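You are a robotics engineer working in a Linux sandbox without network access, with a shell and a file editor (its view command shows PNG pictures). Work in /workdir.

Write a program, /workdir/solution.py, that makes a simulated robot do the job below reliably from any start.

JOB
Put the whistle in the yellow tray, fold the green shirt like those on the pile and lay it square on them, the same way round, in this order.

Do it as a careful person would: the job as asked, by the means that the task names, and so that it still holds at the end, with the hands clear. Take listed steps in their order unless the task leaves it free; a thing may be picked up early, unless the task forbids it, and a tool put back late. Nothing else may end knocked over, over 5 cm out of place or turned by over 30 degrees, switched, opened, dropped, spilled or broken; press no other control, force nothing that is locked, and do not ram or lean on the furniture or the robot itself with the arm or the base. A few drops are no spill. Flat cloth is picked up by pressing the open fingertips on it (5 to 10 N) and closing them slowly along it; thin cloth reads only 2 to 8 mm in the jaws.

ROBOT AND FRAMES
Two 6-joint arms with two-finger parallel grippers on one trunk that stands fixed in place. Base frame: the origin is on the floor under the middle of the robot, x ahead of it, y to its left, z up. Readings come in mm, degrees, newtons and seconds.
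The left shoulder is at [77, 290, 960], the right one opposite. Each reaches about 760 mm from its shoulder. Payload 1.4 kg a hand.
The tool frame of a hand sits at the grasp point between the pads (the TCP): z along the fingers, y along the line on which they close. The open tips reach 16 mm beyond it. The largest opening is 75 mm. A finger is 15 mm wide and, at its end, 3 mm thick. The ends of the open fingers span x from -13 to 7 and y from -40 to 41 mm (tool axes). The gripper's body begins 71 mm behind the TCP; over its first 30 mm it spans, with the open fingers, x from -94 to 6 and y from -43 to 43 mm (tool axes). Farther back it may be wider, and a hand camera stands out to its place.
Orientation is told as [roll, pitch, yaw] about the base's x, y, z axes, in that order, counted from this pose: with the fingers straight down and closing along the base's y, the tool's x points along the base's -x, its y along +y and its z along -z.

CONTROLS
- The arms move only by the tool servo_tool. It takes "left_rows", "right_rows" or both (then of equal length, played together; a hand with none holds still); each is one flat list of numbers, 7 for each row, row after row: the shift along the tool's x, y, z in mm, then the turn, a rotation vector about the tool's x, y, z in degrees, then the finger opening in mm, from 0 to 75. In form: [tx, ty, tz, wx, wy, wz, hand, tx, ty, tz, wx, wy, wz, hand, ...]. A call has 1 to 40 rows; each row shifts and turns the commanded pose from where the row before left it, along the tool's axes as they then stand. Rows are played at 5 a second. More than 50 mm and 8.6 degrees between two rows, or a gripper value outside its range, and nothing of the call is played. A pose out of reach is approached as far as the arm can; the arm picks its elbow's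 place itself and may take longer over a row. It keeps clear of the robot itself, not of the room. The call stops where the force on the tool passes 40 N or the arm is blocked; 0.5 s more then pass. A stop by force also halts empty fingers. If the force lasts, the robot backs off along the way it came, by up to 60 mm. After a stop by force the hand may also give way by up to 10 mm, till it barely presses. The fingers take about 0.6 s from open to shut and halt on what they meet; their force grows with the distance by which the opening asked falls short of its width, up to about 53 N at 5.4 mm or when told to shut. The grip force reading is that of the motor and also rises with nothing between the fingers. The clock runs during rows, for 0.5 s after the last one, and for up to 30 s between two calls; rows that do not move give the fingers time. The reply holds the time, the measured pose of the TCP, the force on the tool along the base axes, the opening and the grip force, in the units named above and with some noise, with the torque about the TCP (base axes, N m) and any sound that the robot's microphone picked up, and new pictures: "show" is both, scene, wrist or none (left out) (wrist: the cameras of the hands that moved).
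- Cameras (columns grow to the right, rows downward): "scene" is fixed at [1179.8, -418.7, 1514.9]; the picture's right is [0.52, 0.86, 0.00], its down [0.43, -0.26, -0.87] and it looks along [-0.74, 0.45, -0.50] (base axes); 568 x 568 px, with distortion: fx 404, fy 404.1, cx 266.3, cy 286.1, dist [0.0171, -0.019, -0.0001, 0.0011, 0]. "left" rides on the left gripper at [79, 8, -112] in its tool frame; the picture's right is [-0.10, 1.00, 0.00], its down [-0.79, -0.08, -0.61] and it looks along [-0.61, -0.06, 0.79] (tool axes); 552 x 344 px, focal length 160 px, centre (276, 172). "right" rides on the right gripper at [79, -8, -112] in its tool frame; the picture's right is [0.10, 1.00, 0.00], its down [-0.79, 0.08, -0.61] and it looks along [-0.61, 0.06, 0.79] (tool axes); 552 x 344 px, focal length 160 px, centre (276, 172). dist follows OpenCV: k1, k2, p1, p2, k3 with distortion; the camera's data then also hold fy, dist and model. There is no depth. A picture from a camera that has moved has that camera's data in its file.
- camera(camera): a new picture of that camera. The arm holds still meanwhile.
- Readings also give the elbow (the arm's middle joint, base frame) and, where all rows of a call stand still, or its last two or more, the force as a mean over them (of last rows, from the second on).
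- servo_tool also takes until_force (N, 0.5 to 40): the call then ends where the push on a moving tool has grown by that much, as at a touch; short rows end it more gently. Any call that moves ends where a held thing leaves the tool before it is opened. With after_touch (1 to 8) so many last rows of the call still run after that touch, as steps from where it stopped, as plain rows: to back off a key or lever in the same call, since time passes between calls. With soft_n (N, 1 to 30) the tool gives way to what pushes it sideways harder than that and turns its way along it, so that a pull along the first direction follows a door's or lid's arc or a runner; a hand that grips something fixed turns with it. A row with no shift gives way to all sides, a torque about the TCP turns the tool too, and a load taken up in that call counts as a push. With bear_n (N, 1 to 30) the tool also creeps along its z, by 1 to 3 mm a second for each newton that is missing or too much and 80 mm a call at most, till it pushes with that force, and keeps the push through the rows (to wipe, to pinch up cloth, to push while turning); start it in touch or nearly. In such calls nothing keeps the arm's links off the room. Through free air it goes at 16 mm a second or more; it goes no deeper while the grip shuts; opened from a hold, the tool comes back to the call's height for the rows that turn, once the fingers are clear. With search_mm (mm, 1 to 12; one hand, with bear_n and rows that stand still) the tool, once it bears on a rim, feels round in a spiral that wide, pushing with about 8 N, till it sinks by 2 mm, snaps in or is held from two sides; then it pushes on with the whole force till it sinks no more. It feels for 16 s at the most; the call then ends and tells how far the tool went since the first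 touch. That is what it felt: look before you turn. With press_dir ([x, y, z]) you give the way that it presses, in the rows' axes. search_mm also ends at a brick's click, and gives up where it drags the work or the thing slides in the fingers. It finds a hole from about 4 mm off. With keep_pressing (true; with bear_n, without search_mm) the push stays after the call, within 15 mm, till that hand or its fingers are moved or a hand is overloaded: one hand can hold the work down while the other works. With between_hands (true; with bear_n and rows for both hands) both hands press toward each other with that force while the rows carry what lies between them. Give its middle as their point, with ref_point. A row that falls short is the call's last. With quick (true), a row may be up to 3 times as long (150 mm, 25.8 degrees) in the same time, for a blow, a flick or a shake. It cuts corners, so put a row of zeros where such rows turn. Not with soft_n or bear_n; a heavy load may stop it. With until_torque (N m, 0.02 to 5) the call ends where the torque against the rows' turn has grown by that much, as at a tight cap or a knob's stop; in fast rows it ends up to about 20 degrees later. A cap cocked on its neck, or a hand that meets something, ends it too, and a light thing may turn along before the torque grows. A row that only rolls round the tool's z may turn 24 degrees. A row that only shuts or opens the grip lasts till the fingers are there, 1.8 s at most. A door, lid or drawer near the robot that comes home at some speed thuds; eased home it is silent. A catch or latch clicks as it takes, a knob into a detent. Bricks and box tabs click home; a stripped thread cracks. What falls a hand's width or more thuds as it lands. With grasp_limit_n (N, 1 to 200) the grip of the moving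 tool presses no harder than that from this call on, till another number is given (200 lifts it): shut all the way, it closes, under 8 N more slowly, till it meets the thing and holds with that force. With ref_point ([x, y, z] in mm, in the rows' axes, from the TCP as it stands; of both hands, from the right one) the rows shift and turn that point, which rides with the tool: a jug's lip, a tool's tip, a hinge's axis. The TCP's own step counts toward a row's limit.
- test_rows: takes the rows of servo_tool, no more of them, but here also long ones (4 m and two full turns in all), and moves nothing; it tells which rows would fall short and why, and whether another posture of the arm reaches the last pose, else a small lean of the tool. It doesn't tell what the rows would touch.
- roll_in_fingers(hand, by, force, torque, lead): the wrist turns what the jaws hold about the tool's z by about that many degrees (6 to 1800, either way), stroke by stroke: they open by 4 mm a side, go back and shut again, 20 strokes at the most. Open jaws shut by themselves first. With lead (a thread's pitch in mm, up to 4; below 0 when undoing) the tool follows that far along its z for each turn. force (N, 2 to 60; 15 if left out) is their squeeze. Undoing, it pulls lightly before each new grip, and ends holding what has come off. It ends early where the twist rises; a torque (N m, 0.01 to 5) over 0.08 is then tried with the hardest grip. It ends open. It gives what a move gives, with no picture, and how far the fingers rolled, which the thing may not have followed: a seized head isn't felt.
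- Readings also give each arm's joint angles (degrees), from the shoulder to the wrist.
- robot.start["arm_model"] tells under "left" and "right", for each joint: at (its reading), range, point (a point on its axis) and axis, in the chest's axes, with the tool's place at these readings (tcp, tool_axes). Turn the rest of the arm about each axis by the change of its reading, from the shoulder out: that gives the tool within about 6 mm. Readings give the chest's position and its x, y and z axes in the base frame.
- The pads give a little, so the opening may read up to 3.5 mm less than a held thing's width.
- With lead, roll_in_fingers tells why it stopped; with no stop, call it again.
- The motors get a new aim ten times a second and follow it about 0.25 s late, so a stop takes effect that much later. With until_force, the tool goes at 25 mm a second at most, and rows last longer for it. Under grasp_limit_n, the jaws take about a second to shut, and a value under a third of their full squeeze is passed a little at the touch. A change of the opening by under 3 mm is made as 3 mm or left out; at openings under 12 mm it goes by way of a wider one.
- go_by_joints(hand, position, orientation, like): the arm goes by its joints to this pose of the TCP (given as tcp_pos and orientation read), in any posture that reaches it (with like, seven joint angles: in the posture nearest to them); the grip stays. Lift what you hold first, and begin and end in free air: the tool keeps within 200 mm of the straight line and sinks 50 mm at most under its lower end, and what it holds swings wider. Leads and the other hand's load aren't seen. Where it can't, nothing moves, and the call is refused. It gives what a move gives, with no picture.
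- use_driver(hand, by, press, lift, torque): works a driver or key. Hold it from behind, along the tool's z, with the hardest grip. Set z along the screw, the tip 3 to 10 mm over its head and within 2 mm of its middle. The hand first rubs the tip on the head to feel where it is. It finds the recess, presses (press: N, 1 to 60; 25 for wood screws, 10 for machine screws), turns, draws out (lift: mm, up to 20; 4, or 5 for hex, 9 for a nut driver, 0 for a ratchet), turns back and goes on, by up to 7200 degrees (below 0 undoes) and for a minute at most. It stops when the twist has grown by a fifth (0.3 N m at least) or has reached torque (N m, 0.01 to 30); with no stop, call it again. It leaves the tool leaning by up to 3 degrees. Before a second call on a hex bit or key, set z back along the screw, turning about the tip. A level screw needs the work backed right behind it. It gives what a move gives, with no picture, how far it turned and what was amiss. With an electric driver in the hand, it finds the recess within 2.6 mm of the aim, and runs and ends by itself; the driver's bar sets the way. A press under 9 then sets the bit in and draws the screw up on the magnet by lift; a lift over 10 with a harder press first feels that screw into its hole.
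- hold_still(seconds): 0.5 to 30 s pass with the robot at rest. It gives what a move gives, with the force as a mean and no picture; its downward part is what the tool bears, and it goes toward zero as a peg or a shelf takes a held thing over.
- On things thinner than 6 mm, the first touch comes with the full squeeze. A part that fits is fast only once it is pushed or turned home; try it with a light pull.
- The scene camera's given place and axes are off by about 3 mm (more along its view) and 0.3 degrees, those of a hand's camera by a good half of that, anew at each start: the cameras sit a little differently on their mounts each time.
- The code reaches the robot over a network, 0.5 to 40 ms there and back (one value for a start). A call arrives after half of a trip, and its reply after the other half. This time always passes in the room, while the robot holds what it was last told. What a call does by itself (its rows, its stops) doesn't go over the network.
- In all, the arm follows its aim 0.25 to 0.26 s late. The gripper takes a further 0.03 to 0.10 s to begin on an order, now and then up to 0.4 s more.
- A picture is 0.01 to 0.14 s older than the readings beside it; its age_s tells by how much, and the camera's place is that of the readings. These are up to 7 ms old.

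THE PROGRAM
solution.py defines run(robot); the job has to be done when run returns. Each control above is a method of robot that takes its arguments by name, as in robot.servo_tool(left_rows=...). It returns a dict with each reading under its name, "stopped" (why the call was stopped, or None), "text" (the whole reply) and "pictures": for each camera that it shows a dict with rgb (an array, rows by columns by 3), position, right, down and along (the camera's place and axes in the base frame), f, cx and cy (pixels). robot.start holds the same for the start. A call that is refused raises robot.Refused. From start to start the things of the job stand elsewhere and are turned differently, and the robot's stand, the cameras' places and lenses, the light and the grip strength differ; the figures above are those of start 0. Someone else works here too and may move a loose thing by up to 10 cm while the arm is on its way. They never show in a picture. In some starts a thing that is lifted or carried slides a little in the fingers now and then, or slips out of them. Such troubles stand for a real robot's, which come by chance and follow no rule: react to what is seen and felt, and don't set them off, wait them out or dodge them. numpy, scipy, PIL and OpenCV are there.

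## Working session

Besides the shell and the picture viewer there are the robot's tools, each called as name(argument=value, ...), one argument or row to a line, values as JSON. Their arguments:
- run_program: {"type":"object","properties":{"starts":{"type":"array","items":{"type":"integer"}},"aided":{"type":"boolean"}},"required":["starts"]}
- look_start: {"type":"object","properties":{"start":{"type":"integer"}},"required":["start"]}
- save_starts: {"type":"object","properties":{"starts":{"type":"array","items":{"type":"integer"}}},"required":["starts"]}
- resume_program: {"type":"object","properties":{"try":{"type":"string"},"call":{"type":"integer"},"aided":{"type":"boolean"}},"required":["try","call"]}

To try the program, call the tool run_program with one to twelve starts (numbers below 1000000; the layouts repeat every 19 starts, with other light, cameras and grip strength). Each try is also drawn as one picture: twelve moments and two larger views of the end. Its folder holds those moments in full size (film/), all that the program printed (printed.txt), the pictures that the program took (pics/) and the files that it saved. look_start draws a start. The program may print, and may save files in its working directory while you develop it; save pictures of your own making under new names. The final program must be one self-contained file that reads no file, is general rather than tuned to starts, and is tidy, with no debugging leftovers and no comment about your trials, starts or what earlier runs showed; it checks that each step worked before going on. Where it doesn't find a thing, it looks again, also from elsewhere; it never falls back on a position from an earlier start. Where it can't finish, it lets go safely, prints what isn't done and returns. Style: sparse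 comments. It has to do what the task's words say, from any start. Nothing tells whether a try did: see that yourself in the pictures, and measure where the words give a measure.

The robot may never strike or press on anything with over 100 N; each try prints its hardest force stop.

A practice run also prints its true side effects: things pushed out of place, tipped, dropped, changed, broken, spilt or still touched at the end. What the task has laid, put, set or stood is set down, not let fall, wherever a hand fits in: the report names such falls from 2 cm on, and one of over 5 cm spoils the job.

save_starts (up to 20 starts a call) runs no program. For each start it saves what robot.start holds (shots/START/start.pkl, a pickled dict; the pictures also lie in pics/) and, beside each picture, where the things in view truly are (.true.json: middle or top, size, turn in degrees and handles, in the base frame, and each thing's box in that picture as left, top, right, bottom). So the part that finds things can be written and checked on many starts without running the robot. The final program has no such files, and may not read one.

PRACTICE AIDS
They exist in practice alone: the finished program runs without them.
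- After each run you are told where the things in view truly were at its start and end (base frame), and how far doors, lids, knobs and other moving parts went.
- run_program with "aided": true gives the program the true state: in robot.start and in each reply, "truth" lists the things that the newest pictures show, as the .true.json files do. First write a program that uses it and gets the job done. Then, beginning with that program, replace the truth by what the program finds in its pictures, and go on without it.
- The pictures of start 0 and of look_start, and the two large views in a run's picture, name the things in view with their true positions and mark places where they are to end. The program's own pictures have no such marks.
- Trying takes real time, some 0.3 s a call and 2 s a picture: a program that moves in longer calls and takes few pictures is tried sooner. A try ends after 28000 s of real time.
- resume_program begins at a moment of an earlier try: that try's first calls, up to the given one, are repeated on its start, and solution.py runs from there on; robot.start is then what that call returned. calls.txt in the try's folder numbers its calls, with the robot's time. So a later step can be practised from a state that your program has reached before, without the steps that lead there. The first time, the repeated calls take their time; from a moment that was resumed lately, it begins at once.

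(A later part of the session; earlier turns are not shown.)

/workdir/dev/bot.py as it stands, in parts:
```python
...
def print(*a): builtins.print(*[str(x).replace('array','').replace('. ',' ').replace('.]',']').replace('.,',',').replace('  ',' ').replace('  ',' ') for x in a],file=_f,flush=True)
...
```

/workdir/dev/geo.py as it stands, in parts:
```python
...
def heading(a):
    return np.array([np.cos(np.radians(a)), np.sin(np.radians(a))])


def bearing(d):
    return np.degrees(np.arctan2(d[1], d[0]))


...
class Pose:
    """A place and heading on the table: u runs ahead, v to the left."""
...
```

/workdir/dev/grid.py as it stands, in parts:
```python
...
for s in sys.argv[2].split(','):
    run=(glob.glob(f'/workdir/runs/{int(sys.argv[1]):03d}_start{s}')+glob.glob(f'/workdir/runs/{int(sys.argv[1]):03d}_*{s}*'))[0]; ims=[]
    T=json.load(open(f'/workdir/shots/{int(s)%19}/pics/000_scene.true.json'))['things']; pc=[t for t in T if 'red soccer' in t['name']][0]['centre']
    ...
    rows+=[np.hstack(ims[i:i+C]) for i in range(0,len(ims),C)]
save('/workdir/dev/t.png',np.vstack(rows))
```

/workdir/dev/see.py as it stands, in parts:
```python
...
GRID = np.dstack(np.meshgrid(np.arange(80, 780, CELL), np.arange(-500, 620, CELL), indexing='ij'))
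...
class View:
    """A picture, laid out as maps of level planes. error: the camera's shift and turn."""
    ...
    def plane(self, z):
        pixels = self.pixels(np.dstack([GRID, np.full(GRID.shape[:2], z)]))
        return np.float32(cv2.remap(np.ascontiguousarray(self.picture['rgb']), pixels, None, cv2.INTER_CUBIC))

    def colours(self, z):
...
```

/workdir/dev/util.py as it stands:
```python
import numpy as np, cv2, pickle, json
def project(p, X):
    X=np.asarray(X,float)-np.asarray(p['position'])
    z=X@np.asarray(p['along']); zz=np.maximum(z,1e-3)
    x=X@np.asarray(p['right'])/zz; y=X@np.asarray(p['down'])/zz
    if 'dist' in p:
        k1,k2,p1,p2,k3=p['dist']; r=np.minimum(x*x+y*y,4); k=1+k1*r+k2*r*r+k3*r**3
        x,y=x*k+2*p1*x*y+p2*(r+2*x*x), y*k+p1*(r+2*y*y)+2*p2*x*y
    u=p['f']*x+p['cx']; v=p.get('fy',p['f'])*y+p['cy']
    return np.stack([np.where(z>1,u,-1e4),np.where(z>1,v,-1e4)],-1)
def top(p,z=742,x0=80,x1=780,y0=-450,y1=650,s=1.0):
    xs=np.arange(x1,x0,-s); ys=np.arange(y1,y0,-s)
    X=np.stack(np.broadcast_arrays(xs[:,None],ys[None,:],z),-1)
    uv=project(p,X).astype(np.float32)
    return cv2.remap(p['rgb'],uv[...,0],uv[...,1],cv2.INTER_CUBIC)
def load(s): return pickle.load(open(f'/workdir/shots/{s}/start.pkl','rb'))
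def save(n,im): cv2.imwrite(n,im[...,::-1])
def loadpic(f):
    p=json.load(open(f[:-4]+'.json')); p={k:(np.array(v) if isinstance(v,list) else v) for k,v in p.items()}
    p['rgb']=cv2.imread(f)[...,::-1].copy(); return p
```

```bash
cd /workdir/dev; cat > res.py <<'E'
import sys,glob,cv2,numpy as np
# res.py RUN name... : sheet of the pictures that the runs saved
runs=sorted(glob.glob(f'/workdir/runs/{int(sys.argv[1]):03d}_*'),key=lambda r:int(r.split('start')[-1])); cells=[]
for r in runs:
    ims=[]
    for n in sys.argv[2:]:
        im=cv2.imread(f'{r}/{n}.png'); ims.append(im if im is not None else np.zeros((300,520 if n.startswith('half') else 300,3),np.uint8))
    im=np.hstack(ims); cv2.putText(im,r.split('start')[-1],(4,20),0,.7,(255,0,255),2); cells.append(im)
C=max(1,1700//cells[0].shape[1])
while len(cells)%C: cells.append(cells[0]*0)
cv2.imwrite('/workdir/dev/t.png',np.vstack([np.hstack(cells[i:i+C]) for i in range(0,len(cells),C)]))
E
python res.py 11 half end; cat ../runs/011_start18/log.txt; for s in 11 2 5 0 8 15 10; do echo == $s; grep -v "PLAN\|map \|calib\|wall\|hover\|grasp \|set " ../runs/011_start$s/log.txt | cut -c1-200; done
```

```text
t2 grasp (639 -37 167d f0.98) 21.9 right [-9 -43 -11] [0 -1 4] 180
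t8 seen (668 -22 175d f0.80)
t8 PLAN gap 394 {'right': ([13, 0, 0, 0, 0, 0, 0, 0, 2])} {'right': ([668, -22, 744])}
t13 grasped [673 -23 751] [-7 -49 -12] 0.0 [4.0, 3.2, 6.7]
t13 PLAN gap 395 {'right': ([14, 0, 0, 0, 0, 0, 0, 0, 0])} {'right': ([673, -23, 791])}
t18 tray (534 -268 -4d f0.72) (542 -262 -6d f0.81) [535 -268 787] 0.0
t19 set [534 -268 751] [-0 -1 4] [0.3, -0.1, 0.7]
t25 PLAN gap 241 {'left': ([0, 0, 10, 0, 0, 0, 0, 0, 0])} {'left': ([411, 120, 982]), 'right': ([318, -225, 982])}
t29 TEXT left hand out of reach, approached as far as the arm can: row 10 (row 10: joint 4 at its end (1 is at the shoulder); short by 6.0 mm and 0.0 degrees)
t29 calib left 144 [-0 -12 -0 -0 -0 1] [-0 12 -1]
t29 calib right 237 [-4 -12 1 1 1 4] [6 5 -0]
t29 map (449 198 17d f0.70) (307 -216 -3d f0.42) (537 -260 -4d f0.72)
t29 map-truth [-1 0] [-6 3]
t33 hover right 86 [27 -4 -4 0 6 2] [-15 2 8]
t46 pinch right [6 6 -1] [3 0 -70] c5 w 3.9
t50 hover left 89 [-13 6 0 -2 -3 2] [4 -3 -4]
t63 pinch left [-3 2 -3] [-0 1 -73] c7 w 5.0
t74 release 3.0 3.7
t76 PLAN gap 55 {'left': ([0, 0, 10, 0, 0, 0, 0, 0, 0])} {'left': ([411, 120, 982])}
t79 TEXT left hand out of reach, approached as far as the arm can: row 14 (row 14: joint 4 at its end (1 is at the shoulder); short by 6.0 mm and 1.0 degrees)
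t79 half (354 88 35d f0.60)
t79 TRUTH hemL,hemR,slR,slL,neck [111 136] [79 -141] [35 -177] [82 192] [132 3] top 770.0
t91 TEXT stopped in row 8 (right hand): the held thing left the tool; the commanded pose is now the measured one
t92 pinch right [-3 1 5] [2 -3 35] c8 w 7.0
t92 PLAN gap 16 {} {'left': ([376, 216, 793]), 'right': ([271, 145, 756])}
t107 pinch left [-7 -11 5] [-18 23 35] c11 w 8.1
t126 release [92 61] 807.8 [-59 12 -8] 7.0 [-33 61] 806.1 [-27 -14 -8] 6.5
t138 TRUTH hemL,hemR,slR,slL,neck [74 35] [49 -30] [24 -12] [23 -34] [86 6] top 822.0
t140 emblem [-37 -2] 1.0
t140 wall 1000.8 cpu 15.6
== 11
t8 seen (585 21 -3d f0.97)
t13 grasped [589 25 749] [-3 -37 -10] 22.1 [-7.2, -4.2, 5.4]
t17 tray (520 -164 10d f0.59) (532 -212 -4d f0.67) [522 -164 784] 21.8
t29 map-truth [-4 3] [-7 -1]
t46 pinch right [-2 2 7] [25 -1 89] c15 w 3.9
t63 pinch left [-1 -2 -3] [0 -0 93] c7 w 4.4
t74 release 4.2 3.4
t80 TEXT stopped in row 15 (left hand): the arm was blocked (arm near the other arm); the commanded pose is now the measured one
t80 half (354 192 30d f0.66)
t80 TRUTH hemL,hemR,slR,slL,neck [100 153] [104 -132] [34 -183] [47 180] [134 -2] top 771.0
t98 pinch right [1 14 12] [26 -18 52] c23 w 6.2
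t112 pinch left [-11 -4 -0] [-9 15 30] c4 w 7.3
t131 release [94 60] 806.4 [-64 11 -15] 6.8 [-36 61] 805.1 [-21 -12 11] 5.5
t138 TRUTH hemL,hemR,slR,slL,neck [66 5] [50 5] [37 4] [14 -33] [89 3] top 822.0
t141 emblem [-28 -15] 4.0
== 2
t8 seen (493 -5 -110d f1.00)
t13 grasped [494 -3 744] [12 -2 78] 21.5 [3.6, 3.0, 2.6]
t17 tray (582 -158 19d f0.78) (572 -142 14d f0.62) [582 -158 788] 21.5
t28 map-truth [-8 1] [-8 -1]
t48 pinch right [-1 3 8] [23 -1 88] c16 w 3.8
t65 pinch left [3 -1 -0] [-1 -1 91] c6 w 4.1
t76 release 3.8 3.5
t82 TEXT stopped in row 16 (left hand): the arm was blocked (arm near the other arm); the commanded pose is now the measured one
t82 half (368 188 23d f0.62)
t82 TRUTH hemL,hemR,slR,slL,neck [16 148] [83 -92] [46 -149] [38 189] [132 -2] top 775.0
t100 pinch right [7 21 13] [26 -27 41] c25 w 6.7
t116 pinch left [-3 -7 -1] [-7 11 23] c3 w 5.5
t121 TEXT right hand out of reach, approached as far as the arm can: row 19 (row 19: the arm can't take that pose from this posture; short by 10.0 mm and 1.0 degrees)
t136 release [95 61] 805.7 [-60 22 -18] 5.2 [-36 58] 804.5 [-22 -11 1] 4.1
t139 TEXT the left forearm leant on something, up to 6 N
t143 TRUTH hemL,hemR,slR,slL,neck [-16 -14] [17 -23] [30 -3] [-7 -45] [89 -0] top 817.0
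t145 emblem [-35 -19] 7.0
== 5
t8 seen None
t18 TEXT left hand out of reach, approached as far as the arm can: row 10 (row 10: joint 4 at its end (1 is at the shoulder); short by 7.0 mm and 0.0 degrees)
t18 map-truth [-12 -7] [-10 -6]
t38 pinch right [-2 1 0] [1 -0 88] c9 w 3.6
t51 pinch left [5 -1 1] [0 -1 89] c6 w 2.9
t62 release 2.9 3.6
t68 TEXT left hand out of reach, approached as far as the arm can: row 15 (row 15: joint 4 at its end (1 is at the shoulder); short by 4.0 mm and 2.0 degrees) | stopped in row 15 (left hand): the arm 
t68 half (374 96 23d f0.63)
t68 TRUTH hemL,hemR,slR,slL,neck [47 181] [92 -109] [27 -152] [52 219] [134 -0] top 770.0
t81 TEXT stopped in row 9 (right hand): the held thing left the tool; the commanded pose is now the measured one
t86 pinch right [4 1 5] [6 -13 27] c11 w 7.1
t102 pinch left [-10 -7 -6] [-10 20 23] c6 w 4.3
t122 release [91 63] 807.8 [-61 15 -11] 4.2 [-34 60] 806.2 [-29 -11 -8] 6.6
t129 TRUTH hemL,hemR,slR,slL,neck [-18 3] [-26 27] [22 42] [-22 -19] [93 9] top 817.0
t132 emblem [-35 -9] 3.0
== 0
t8 seen (586 -116 -151d f0.99)
t12 grasped [586 -116 744] [7 -18 21] 22.0 [6.5, 1.3, 3.3]
t15 tray (586 -224 3d f0.78) (574 -222 3d f0.71) [587 -224 787] 22.0
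t28 map-truth [-6 -1] [-5 -1]
t46 pinch right [-0 0 3] [13 -2 85] c8 w 3.6
t64 pinch left [-1 -5 -3] [-1 0 86] c6 w 4.0
t75 release 4.0 3.6
t83 TEXT stopped in row 21 (left hand): the arm was blocked (arm near the other arm); the commanded pose is now the measured one
t83 half (356 122 30d f0.63)
t83 TRUTH hemL,hemR,slR,slL,neck [101 160] [101 -124] [36 -171] [45 183] [132 3] top 771.0
t102 pinch right [-0 3 7] [10 -10 41] c11 w 7.2
t111 TEXT stopped in row 10 (left hand): the held thing left the tool; the commanded pose is now the measured one
t117 pinch left [-15 -10 4] [-13 22 30] c7 w 6.5
t136 release [95 60] 807.0 [-63 5 -2] 5.0 [-35 61] 805.7 [-22 -15 8] 6.5
t143 TRUTH hemL,hemR,slR,slL,neck [70 9] [47 -33] [22 -18] [17 -42] [88 12] top 827.0
t146 emblem [-35 6] 5.0
== 8
t7 seen (554 -63 -0d f1.00)
t12 grasped [555 -64 744] [-0 -17 -3] 21.8 [-2.3, -2.8, 0.5]
t16 tray (550 -280 0d f0.81) (558 -276 1d f0.75) [552 -281 787] 21.8
t28 map-truth [-3 -1] [-4 -4]
t46 pinch right [0 4 0] [1 -0 -70] c4 w 4.5
t62 pinch left [-1 2 -2] [-0 -0 -70] c6 w 3.9
t73 release 3.9 2.8
t79 half (354 130 31d f0.62)
t79 TRUTH hemL,hemR,slR,slL,neck [107 148] [102 -147] [37 -175] [45 196] [131 -0] top 777.0
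t91 TEXT stopped in row 9 (right hand): the held thing left the tool; the commanded pose is now the measured one
t92 pinch right [2 3 9] [11 -11 45] c17 w 5.3
t107 pinch left [-5 -12 1] [-13 18 30] c7 w 6.7
t126 release [91 62] 803.9 [-58 26 -15] 6.4 [-34 62] 806.5 [-17 0 4] 4.8
t133 TRUTH hemL,hemR,slR,slL,neck [65 36] [57 -27] [25 -3] [-15 -29] [78 6] top 827.0
t136 emblem [-46 -3] 3.0
== 15
t8 seen (503 -184 93d f0.94)
t13 grasped [502 -184 742] [0 -0 -86] 21.8 [-0.6, -1.0, 0.6]
t19 tray (626 -246 23d f0.86) (624 -238 22d f0.66) [627 -244 787] 21.8
t32 TEXT left hand out of reach, approached as far as the arm can: row 10 (row 10: joint 4 at its end (1 is at the shoulder); short by 7.0 mm and 0.0 degrees)
t32 map-truth [-6 -2] [-5 -3]
t49 pinch right [1 7 -2] [10 3 -77] c9 w 4.7
t66 pinch left [5 -3 -3] [-1 -1 91] c7 w 4.7
t77 release 4.7 3.1
t83 TEXT left hand out of reach, approached as far as the arm can: row 13 (row 13: joint 4 at its end (1 is at the shoulder); short by 5.0 mm and 1.0 degrees)
t83 half (356 96 27d f0.58)
t83 TRUTH hemL,hemR,slR,slL,neck [58 154] [119 -115] [47 -160] [55 199] [134 -1] top 775.0
t100 pinch right [-1 2 4] [5 -8 32] c8 w 7.8
t116 pinch left [-10 -13 -2] [-15 27 28] c9 w 6.2
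t137 release [93 60] 809.1 [-66 22 -6] 4.4 [-36 62] 804.8 [-19 1 -4] 7.3
t149 TRUTH hemL,hemR,slR,slL,neck [24 6] [90 -63] [51 -9] [-13 -30] [94 23] top 825.0
t151 emblem [-25 -6] 11.0
== 10
t8 seen (632 25 1d f0.84)
t13 grasped [637 28 752] [1 -47 -2] 21.4 [-7.5, -4.1, 4.6]
t16 tray (518 -106 6d f0.82) (482 -128 -3d f0.65) [517 -106 784] 21.1
t28 map-truth [-8 3] [-8 2]
t53 pinch right [4 16 10] [42 -2 91] c24 w 3.6
t70 pinch left [2 3 0] [-0 -0 -79] c8 w 3.6
t80 release 3.3 3.3
t87 TEXT stopped in row 15 (left hand): the arm was blocked (arm near the other arm); the commanded pose is now the measured one
t87 half (346 184 30d f0.61)
t87 TRUTH hemL,hemR,slR,slL,neck [106 131] [119 -146] [43 -177] [45 166] [139 -12] top 771.0
t104 pinch right [10 9 10] [23 -17 56] c24 w 4.3
t120 pinch left [-13 -4 -3] [-9 17 30] c5 w 6.6
t140 release [92 61] 804.9 [-65 -5 13] 6.3 [-34 57] 799.4 [-7 12 36] 4.0
t147 TRUTH hemL,hemR,slR,slL,neck [82 44] [63 11] [40 -7] [14 -28] [106 3] top 842.0
t150 emblem [-24 -3] 9.0
```

View /workdir/dev/t.png

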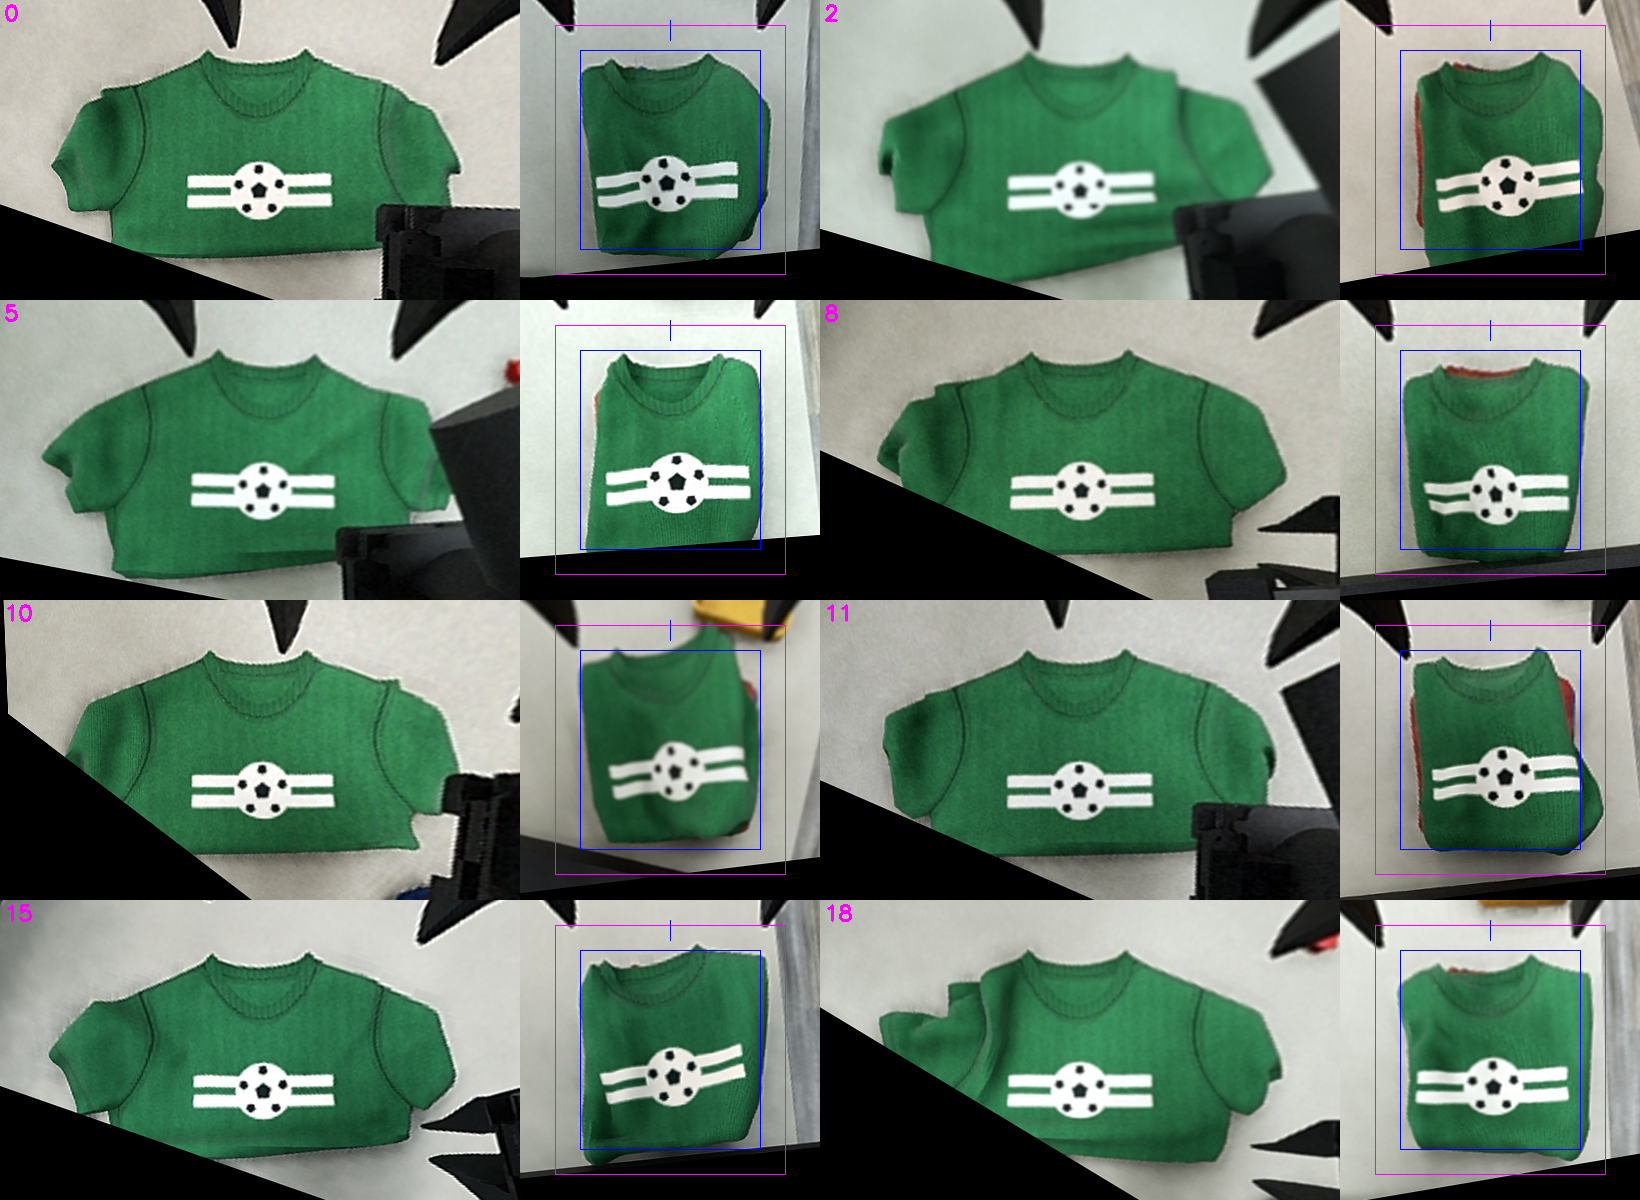

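```bash
cd /workdir/dev
ls ../runs/011_start2/pics | tr '\n' ' '; python grid.py 11 2,11,10 s4 s5 h6 h7 h8 p9 p10 p11
```

```text
000_left.json 000_left.png 000_right.json 000_right.png 000_scene.json 000_scene.png 002_scene.json 002_scene.png 005_right.json 005_right.png 008_right.json 008_right.png 011_scene.json 011_scene.png 013_right.json 013_right.png 021_scene.json 021_scene.png 023_left.json 023_left.png 024_right.json 024_right.png 027_right.json 027_right.png 034_left.json 034_left.png 041_scene.json 041_scene.png 048_left.json 048_left.png 049_scene.json 049_scene.png 051_right.json 051_right.png 059_left.json 059_left.png 069_scene.json 069_scene.png 070_left.json 070_left.png 071_right.json 071_right.png 072_scene.json 072_scene.png 073_scene.json 073_scene.png 074_scene.json 074_scene.png 075_scene.json 075_scene.png 076_left.json 076_left.png 077_right.json 077_right.png 080_scene.json 080_scene.png 082_right.json 082_right.png 
```

View /workdir/dev/t.png

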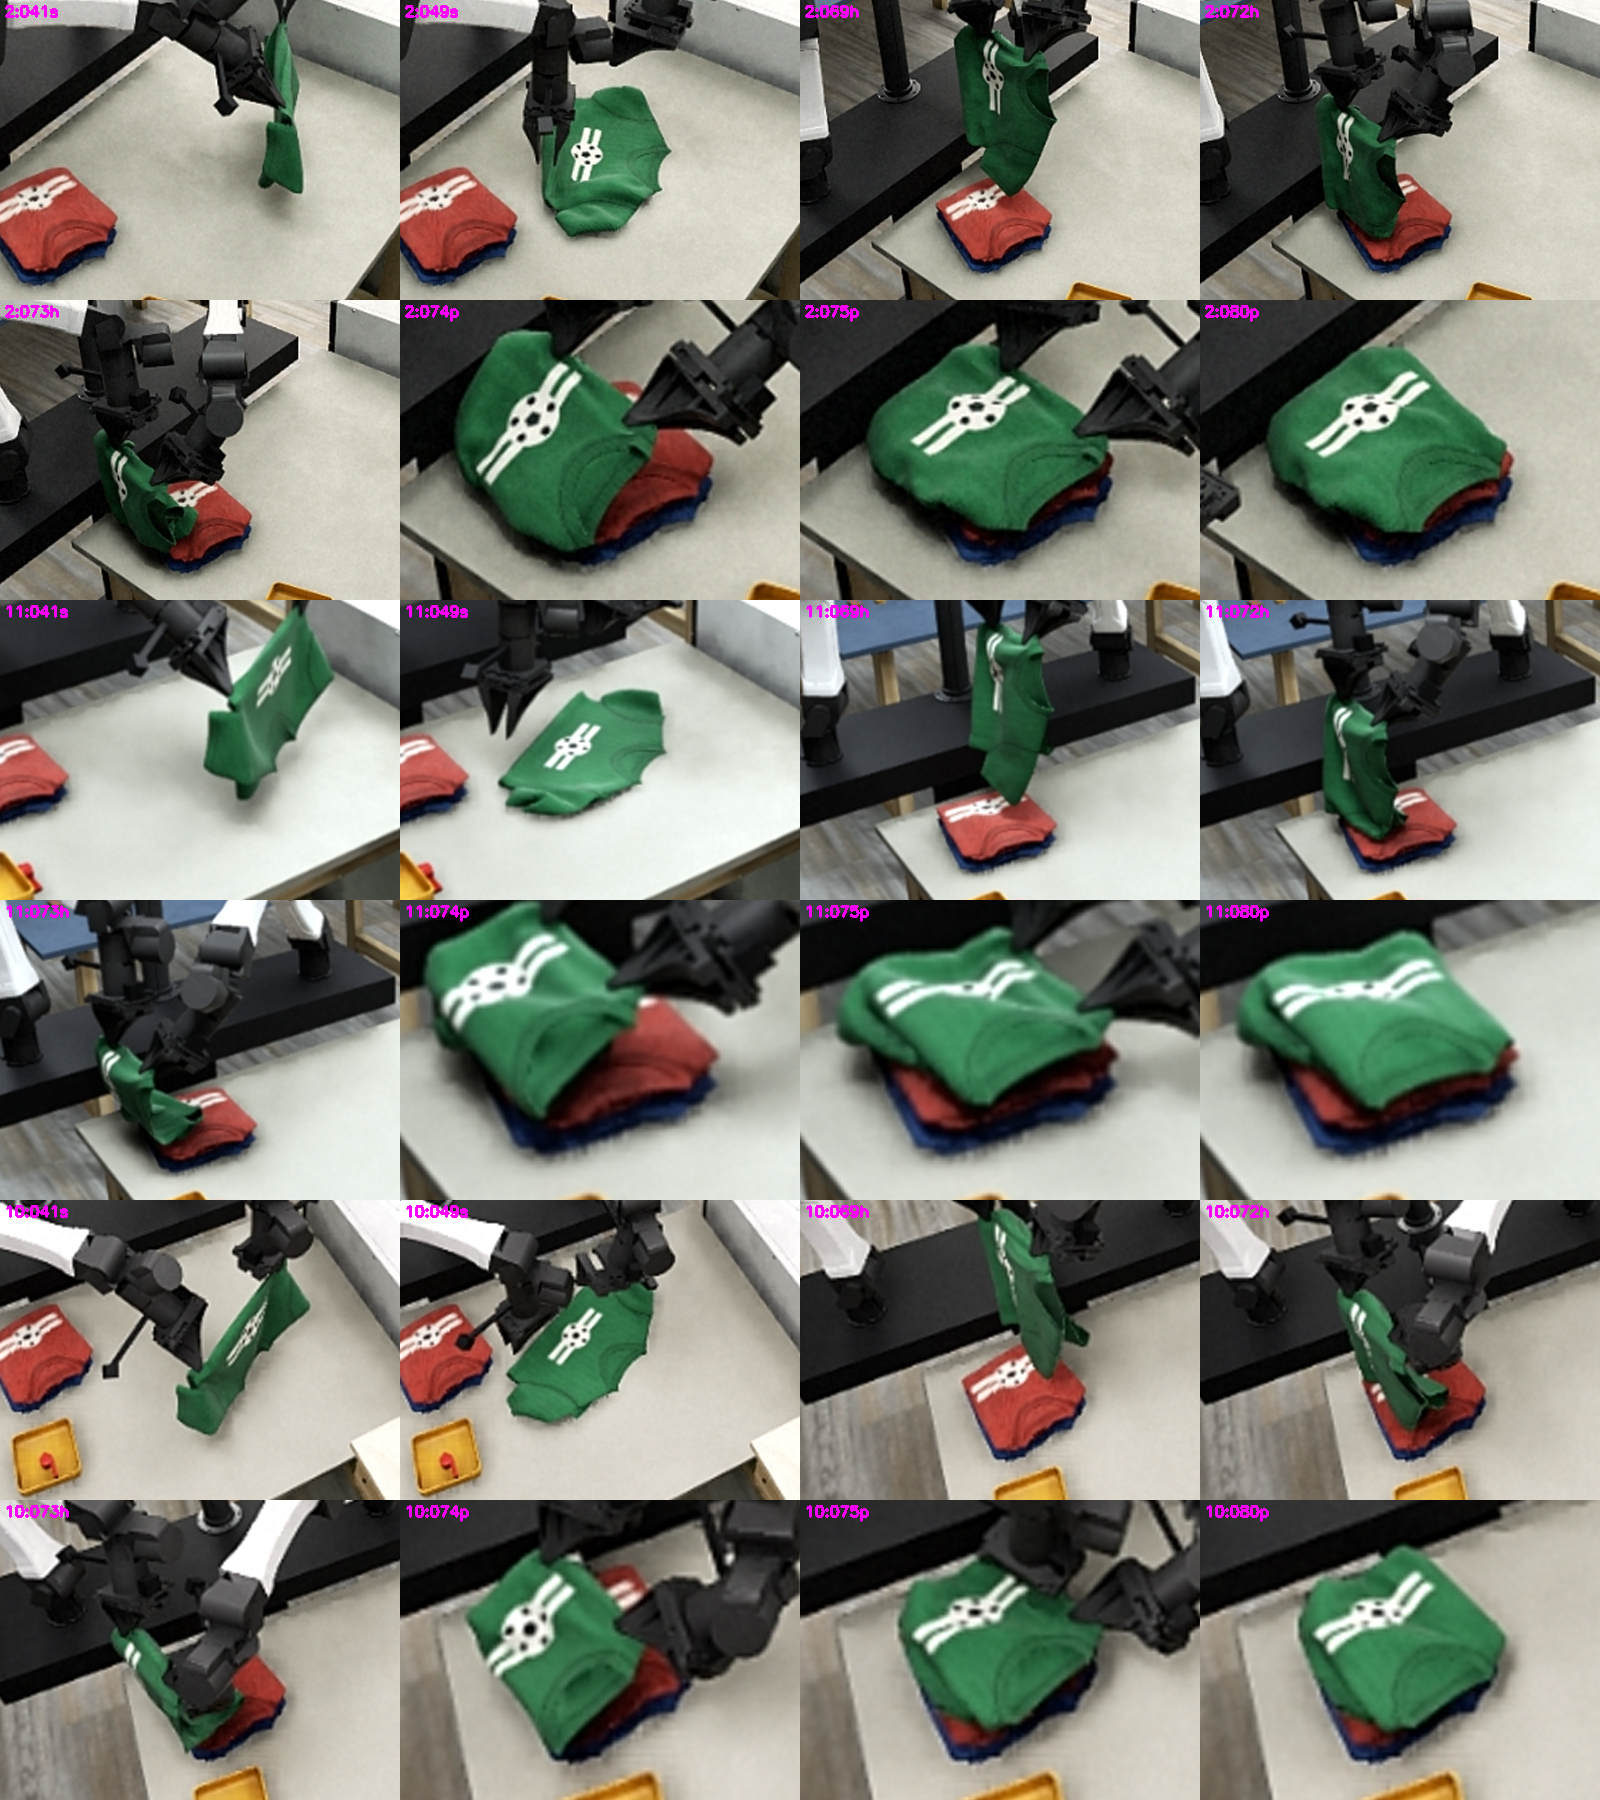

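```bash
cd /workdir/dev; python - <<'E'
from util import *
import glob
def P(s,cam,k): return loadpic(sorted(glob.glob(f'../runs/011_start{s}/pics/*_{cam}.png'))[k])
rows=[]
for s in (18,11):
    rows.append(np.hstack([cv2.resize(P(s,c,k)['rgb'],(400,250),interpolation=cv2.INTER_AREA) for c,k in (('left',-2),('right',-3),('left',-1),('right',-2))]))
def crop(p,c,half):
    uv=project(p,np.array(c)); q=125/half
    return cv2.warpAffine(p['rgb'],np.array([[q,0,200-q*uv[0]],[0,q,125-q*uv[1]]]),(400,250),flags=cv2.INTER_CUBIC)
rows.append(np.hstack([crop(P(5,'scene',-1),[250,-187,800],70),crop(P(8,'scene',-1),[230,-139,800],45),cv2.resize(P(5,'right',1)['rgb'],(400,250)),cv2.resize(P(18,'right',1)['rgb'],(400,250))]))
rows.append(np.hstack([crop(P(5,'scene',-8),[340,80,800],110),crop(P(15,'scene',-8),[340,80,800],70),crop(P(18,'scene',-8),[340,80,800],80),cv2.resize(P(18,'right',2)['rgb'],(400,250))]))
save('t.png',np.vstack(rows))
E
cat ../runs/011_start5/printed.txt | tail -5; ls ../runs/011_start5 ../runs/011_start5/film
```

```text
../runs/011_start5:
calls.txt
end.png
film
film.png
half.png
keep.pkl
log.txt
pics
printed.txt
solution.py

../runs/011_start5/film:
00_0s.png
01_8s.png
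02_25s.png
03_43s.png
04_56s.png
05_68s.png
06_81s.png
07_93s.png
08_107s.png
09_115s.png
10_122s.png
11_132s.png
```

View /workdir/dev/t.png

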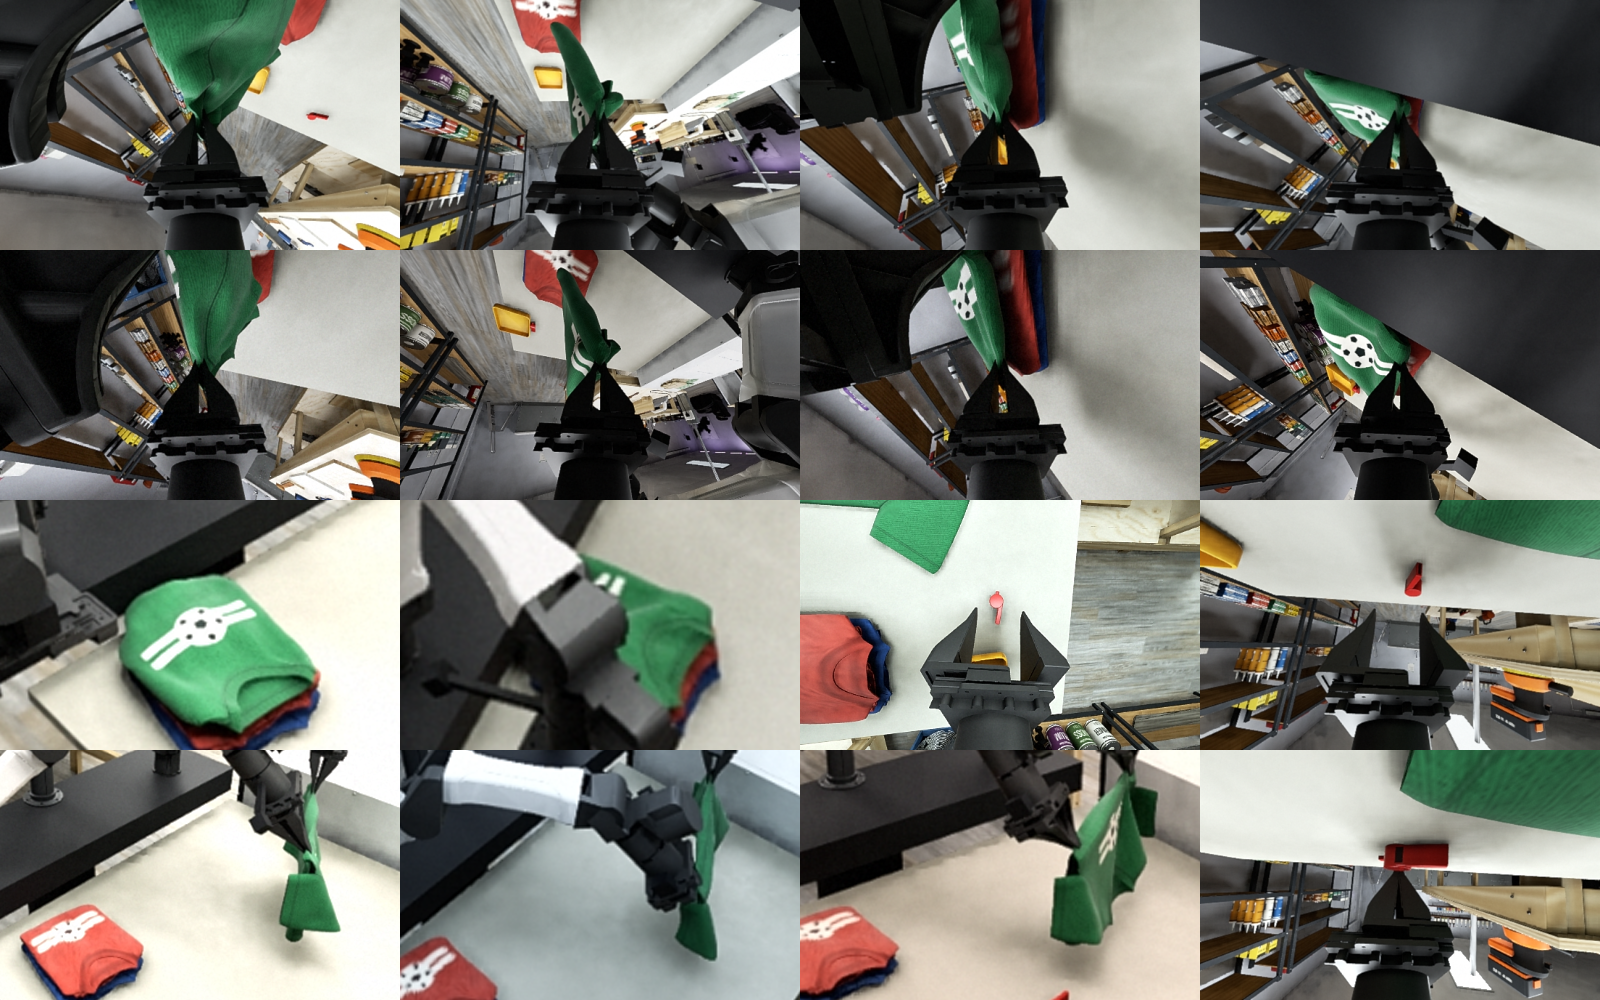

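```bash
cd /workdir/dev; python - <<'E'
from util import *
import glob
ims=[]
for s,k in ((5,-1),(2,-1),(18,-1),(8,2)):
    p=loadpic(sorted(glob.glob(f'../runs/011_start{s}/pics/*_scene.png'))[k])
    c=project(p,np.array([170,-230,810.])); q=5.
    im=cv2.warpAffine(np.uint8(255*(p['rgb']/255.)**.6),np.array([[q,0,400-q*c[0]],[0,q,225-q*c[1]]]),(800,450),flags=cv2.INTER_CUBIC)
    for x,z,col in ((170,864,(255,0,0)),(170,790,(255,255,0)),(160,864,(0,255,255)),(160,790,(255,0,255))):
        for y in range(-400,0,25):
            uv=(project(p,np.array([x,y,z]))-c)*q+[400,225]; cv2.circle(im,tuple(np.int32(uv)),2,col,-1)
    ims.append(im)
save('t.png',np.vstack([np.hstack(ims[:2]),np.hstack(ims[2:])]))
E
```

```text
(no output)
```

View /workdir/dev/t.png

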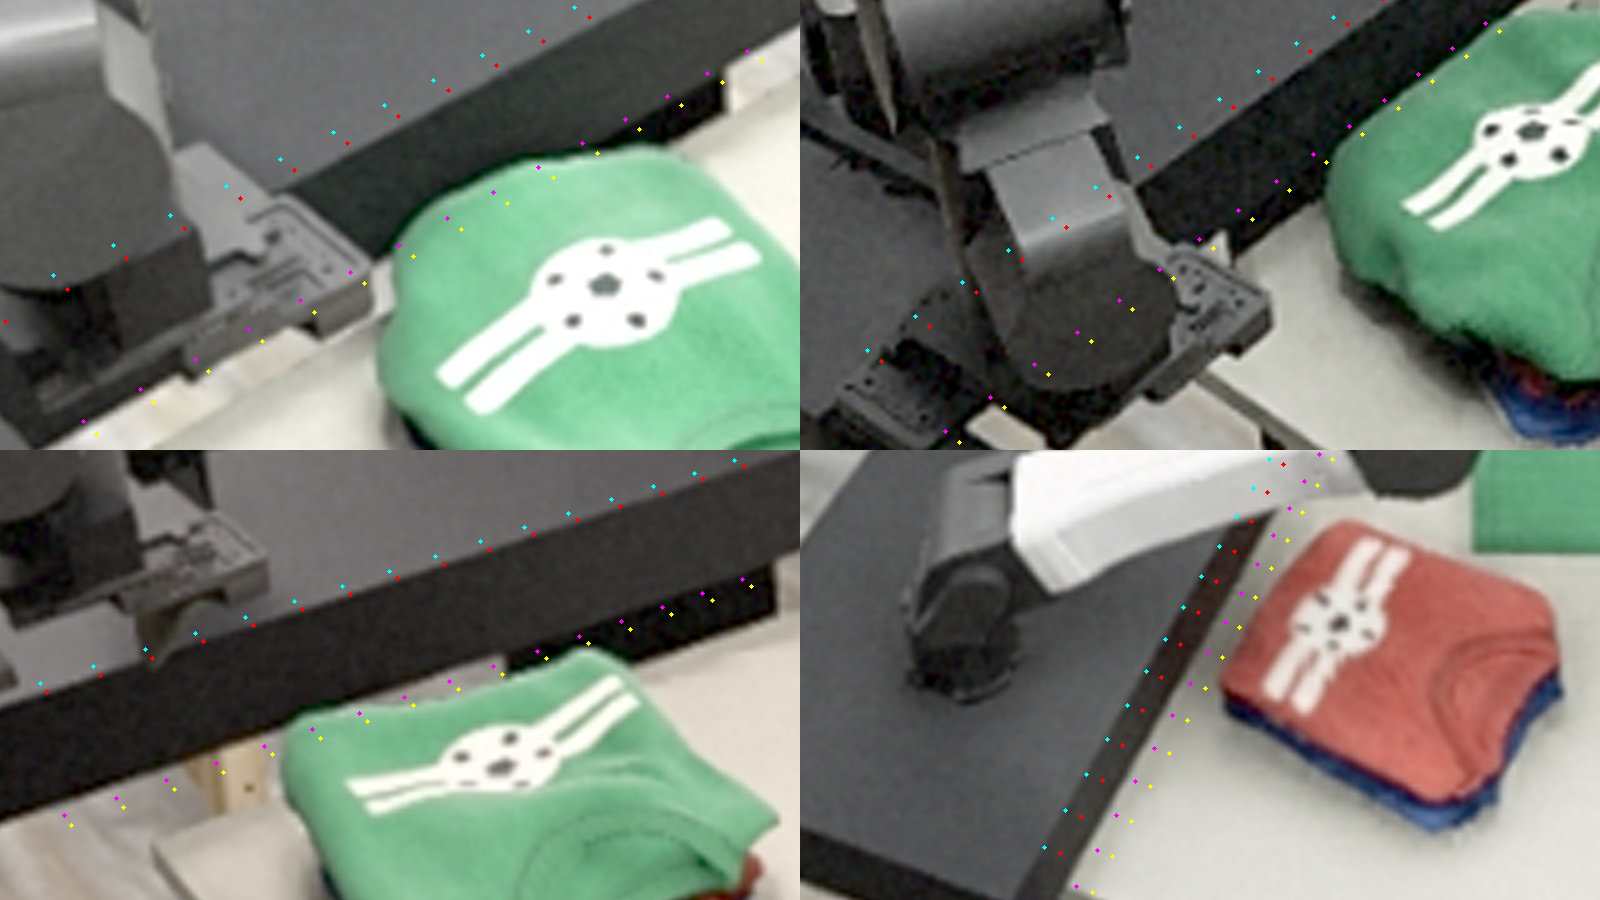

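```bash
cd /workdir/dev; cat > lib.py <<'E'
import os
_d=os.getcwd(); os.makedirs('/tmp/fake',exist_ok=True); os.chdir('/tmp/fake')
exec(''.join(open('/workdir/dev/'+f+'.py').read() for f in ('geo','dbg','see','arms','job')))
os.chdir(_d)
from util import load,loadpic,save
import json,glob
def things(s): return {t['name']:t for t in json.load(open(f'/workdir/shots/{s%19}/pics/000_scene.true.json'))['things']}
def truths(s):
    T=things(s); c=np.array(T['green soccer shirt']['own_corners'])[:,:2]; a=bearing(c[0]-c[1])-90
    P=T['folded red soccer shirt']; Y=T.get('yellow tray') or T['tray']; W=T['whistle']
    return Pose((c[0]+c[1])/2+252*heading(a),a),Pose(P['centre'][:2],P['yaw']+90),Pose((Y.get('centre') or Y['top'])[:2],Y['yaw']),Pose(W['centre'][:2],W['yaw'])
def pics(run,s,cam): return sorted(glob.glob(f'/workdir/runs/{run:03d}_start{s}/pics/*_{cam}.png'))
E
python - <<'E'
exec(open('lib.py').read())
ims=[]
for s in (5,18,11,10,0,2,8,15):
    sh,pl,tr,w=truths(s); V=View(loadpic(pics(11,s,'right')[1])); im=V.plane(754); c=V.colours(754)['red']
    i=np.int32((w.at-GRID[0,0])/2); sl=(slice(i[0]-40,i[0]+40),slice(i[1]-40,i[1]+40))
    a=np.uint8(im[sl]); b=np.uint8(np.dstack([c[sl]]*3)*255); ims.append(cv2.resize(np.vstack([a[::-1,::-1],b[::-1,::-1]]),(200,400),interpolation=cv2.INTER_NEAREST))
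    if s==5: print(V.white,im[sl][im[sl][...,0]>im[sl][...,1]+20][::25])
save('t.png',np.hstack(ims))
E
grep -h "hover\|calib" ../runs/011_start{11,2,5,10}/log.txt
```

```text
[233. 243. 234.] [[114.  90.  47.]
 [255. 131. 130.]
 [254. 155. 152.]
 [253. 105.  98.]
 [255. 159. 159.]
 [255. 223. 223.]
 [255. 181. 180.]
 [240. 154. 152.]
 [196. 128. 126.]]
t29 calib left 138 [-17 17 7 -2 1 -1] [19 -12 -5]
t29 calib right 199 [-15 3 11 -5 1 2] [17 4 -10]
t34 hover right 125 [0 -2 4 -4 -1 1] [0 8 5]
t50 hover left 67 [-3 21 11 -6 -0 -1] [2 -7 -4]
t28 calib left 151 [15 -1 2 2 1 -1] [-14 -2 -1]
t28 calib right 189 [13 -10 1 -3 -0 5] [-14 9 -2]
t35 hover right 118 [1 2 -3 -3 -2 3] [2 3 9]
t52 hover left 67 [43 24 0 -6 8 1] [-22 -11 7]
t18 calib left 154 [25 -14 5 3 4 5] [-15 1 1]
t18 calib right 210 [9 -6 0 2 -2 -2] [-14 5 -4]
t25 hover right 106 [-26 -7 -10 4 -2 -2] [18 -1 4]
t43 hover left 69 [49 19 0 -5 11 5] [-18 -7 5]
t28 calib left 178 [8 9 6 -3 2 -2] [-3 -0 -2]
t28 calib right 210 [13 -7 8 -2 2 1] [-8 9 -5]
t34 hover right 91 [-9 -2 -4 -1 1 -0] [10 3 6]
t58 hover left 89 [-7 14 -10 -6 -1 -5] [11 -1 1]
```

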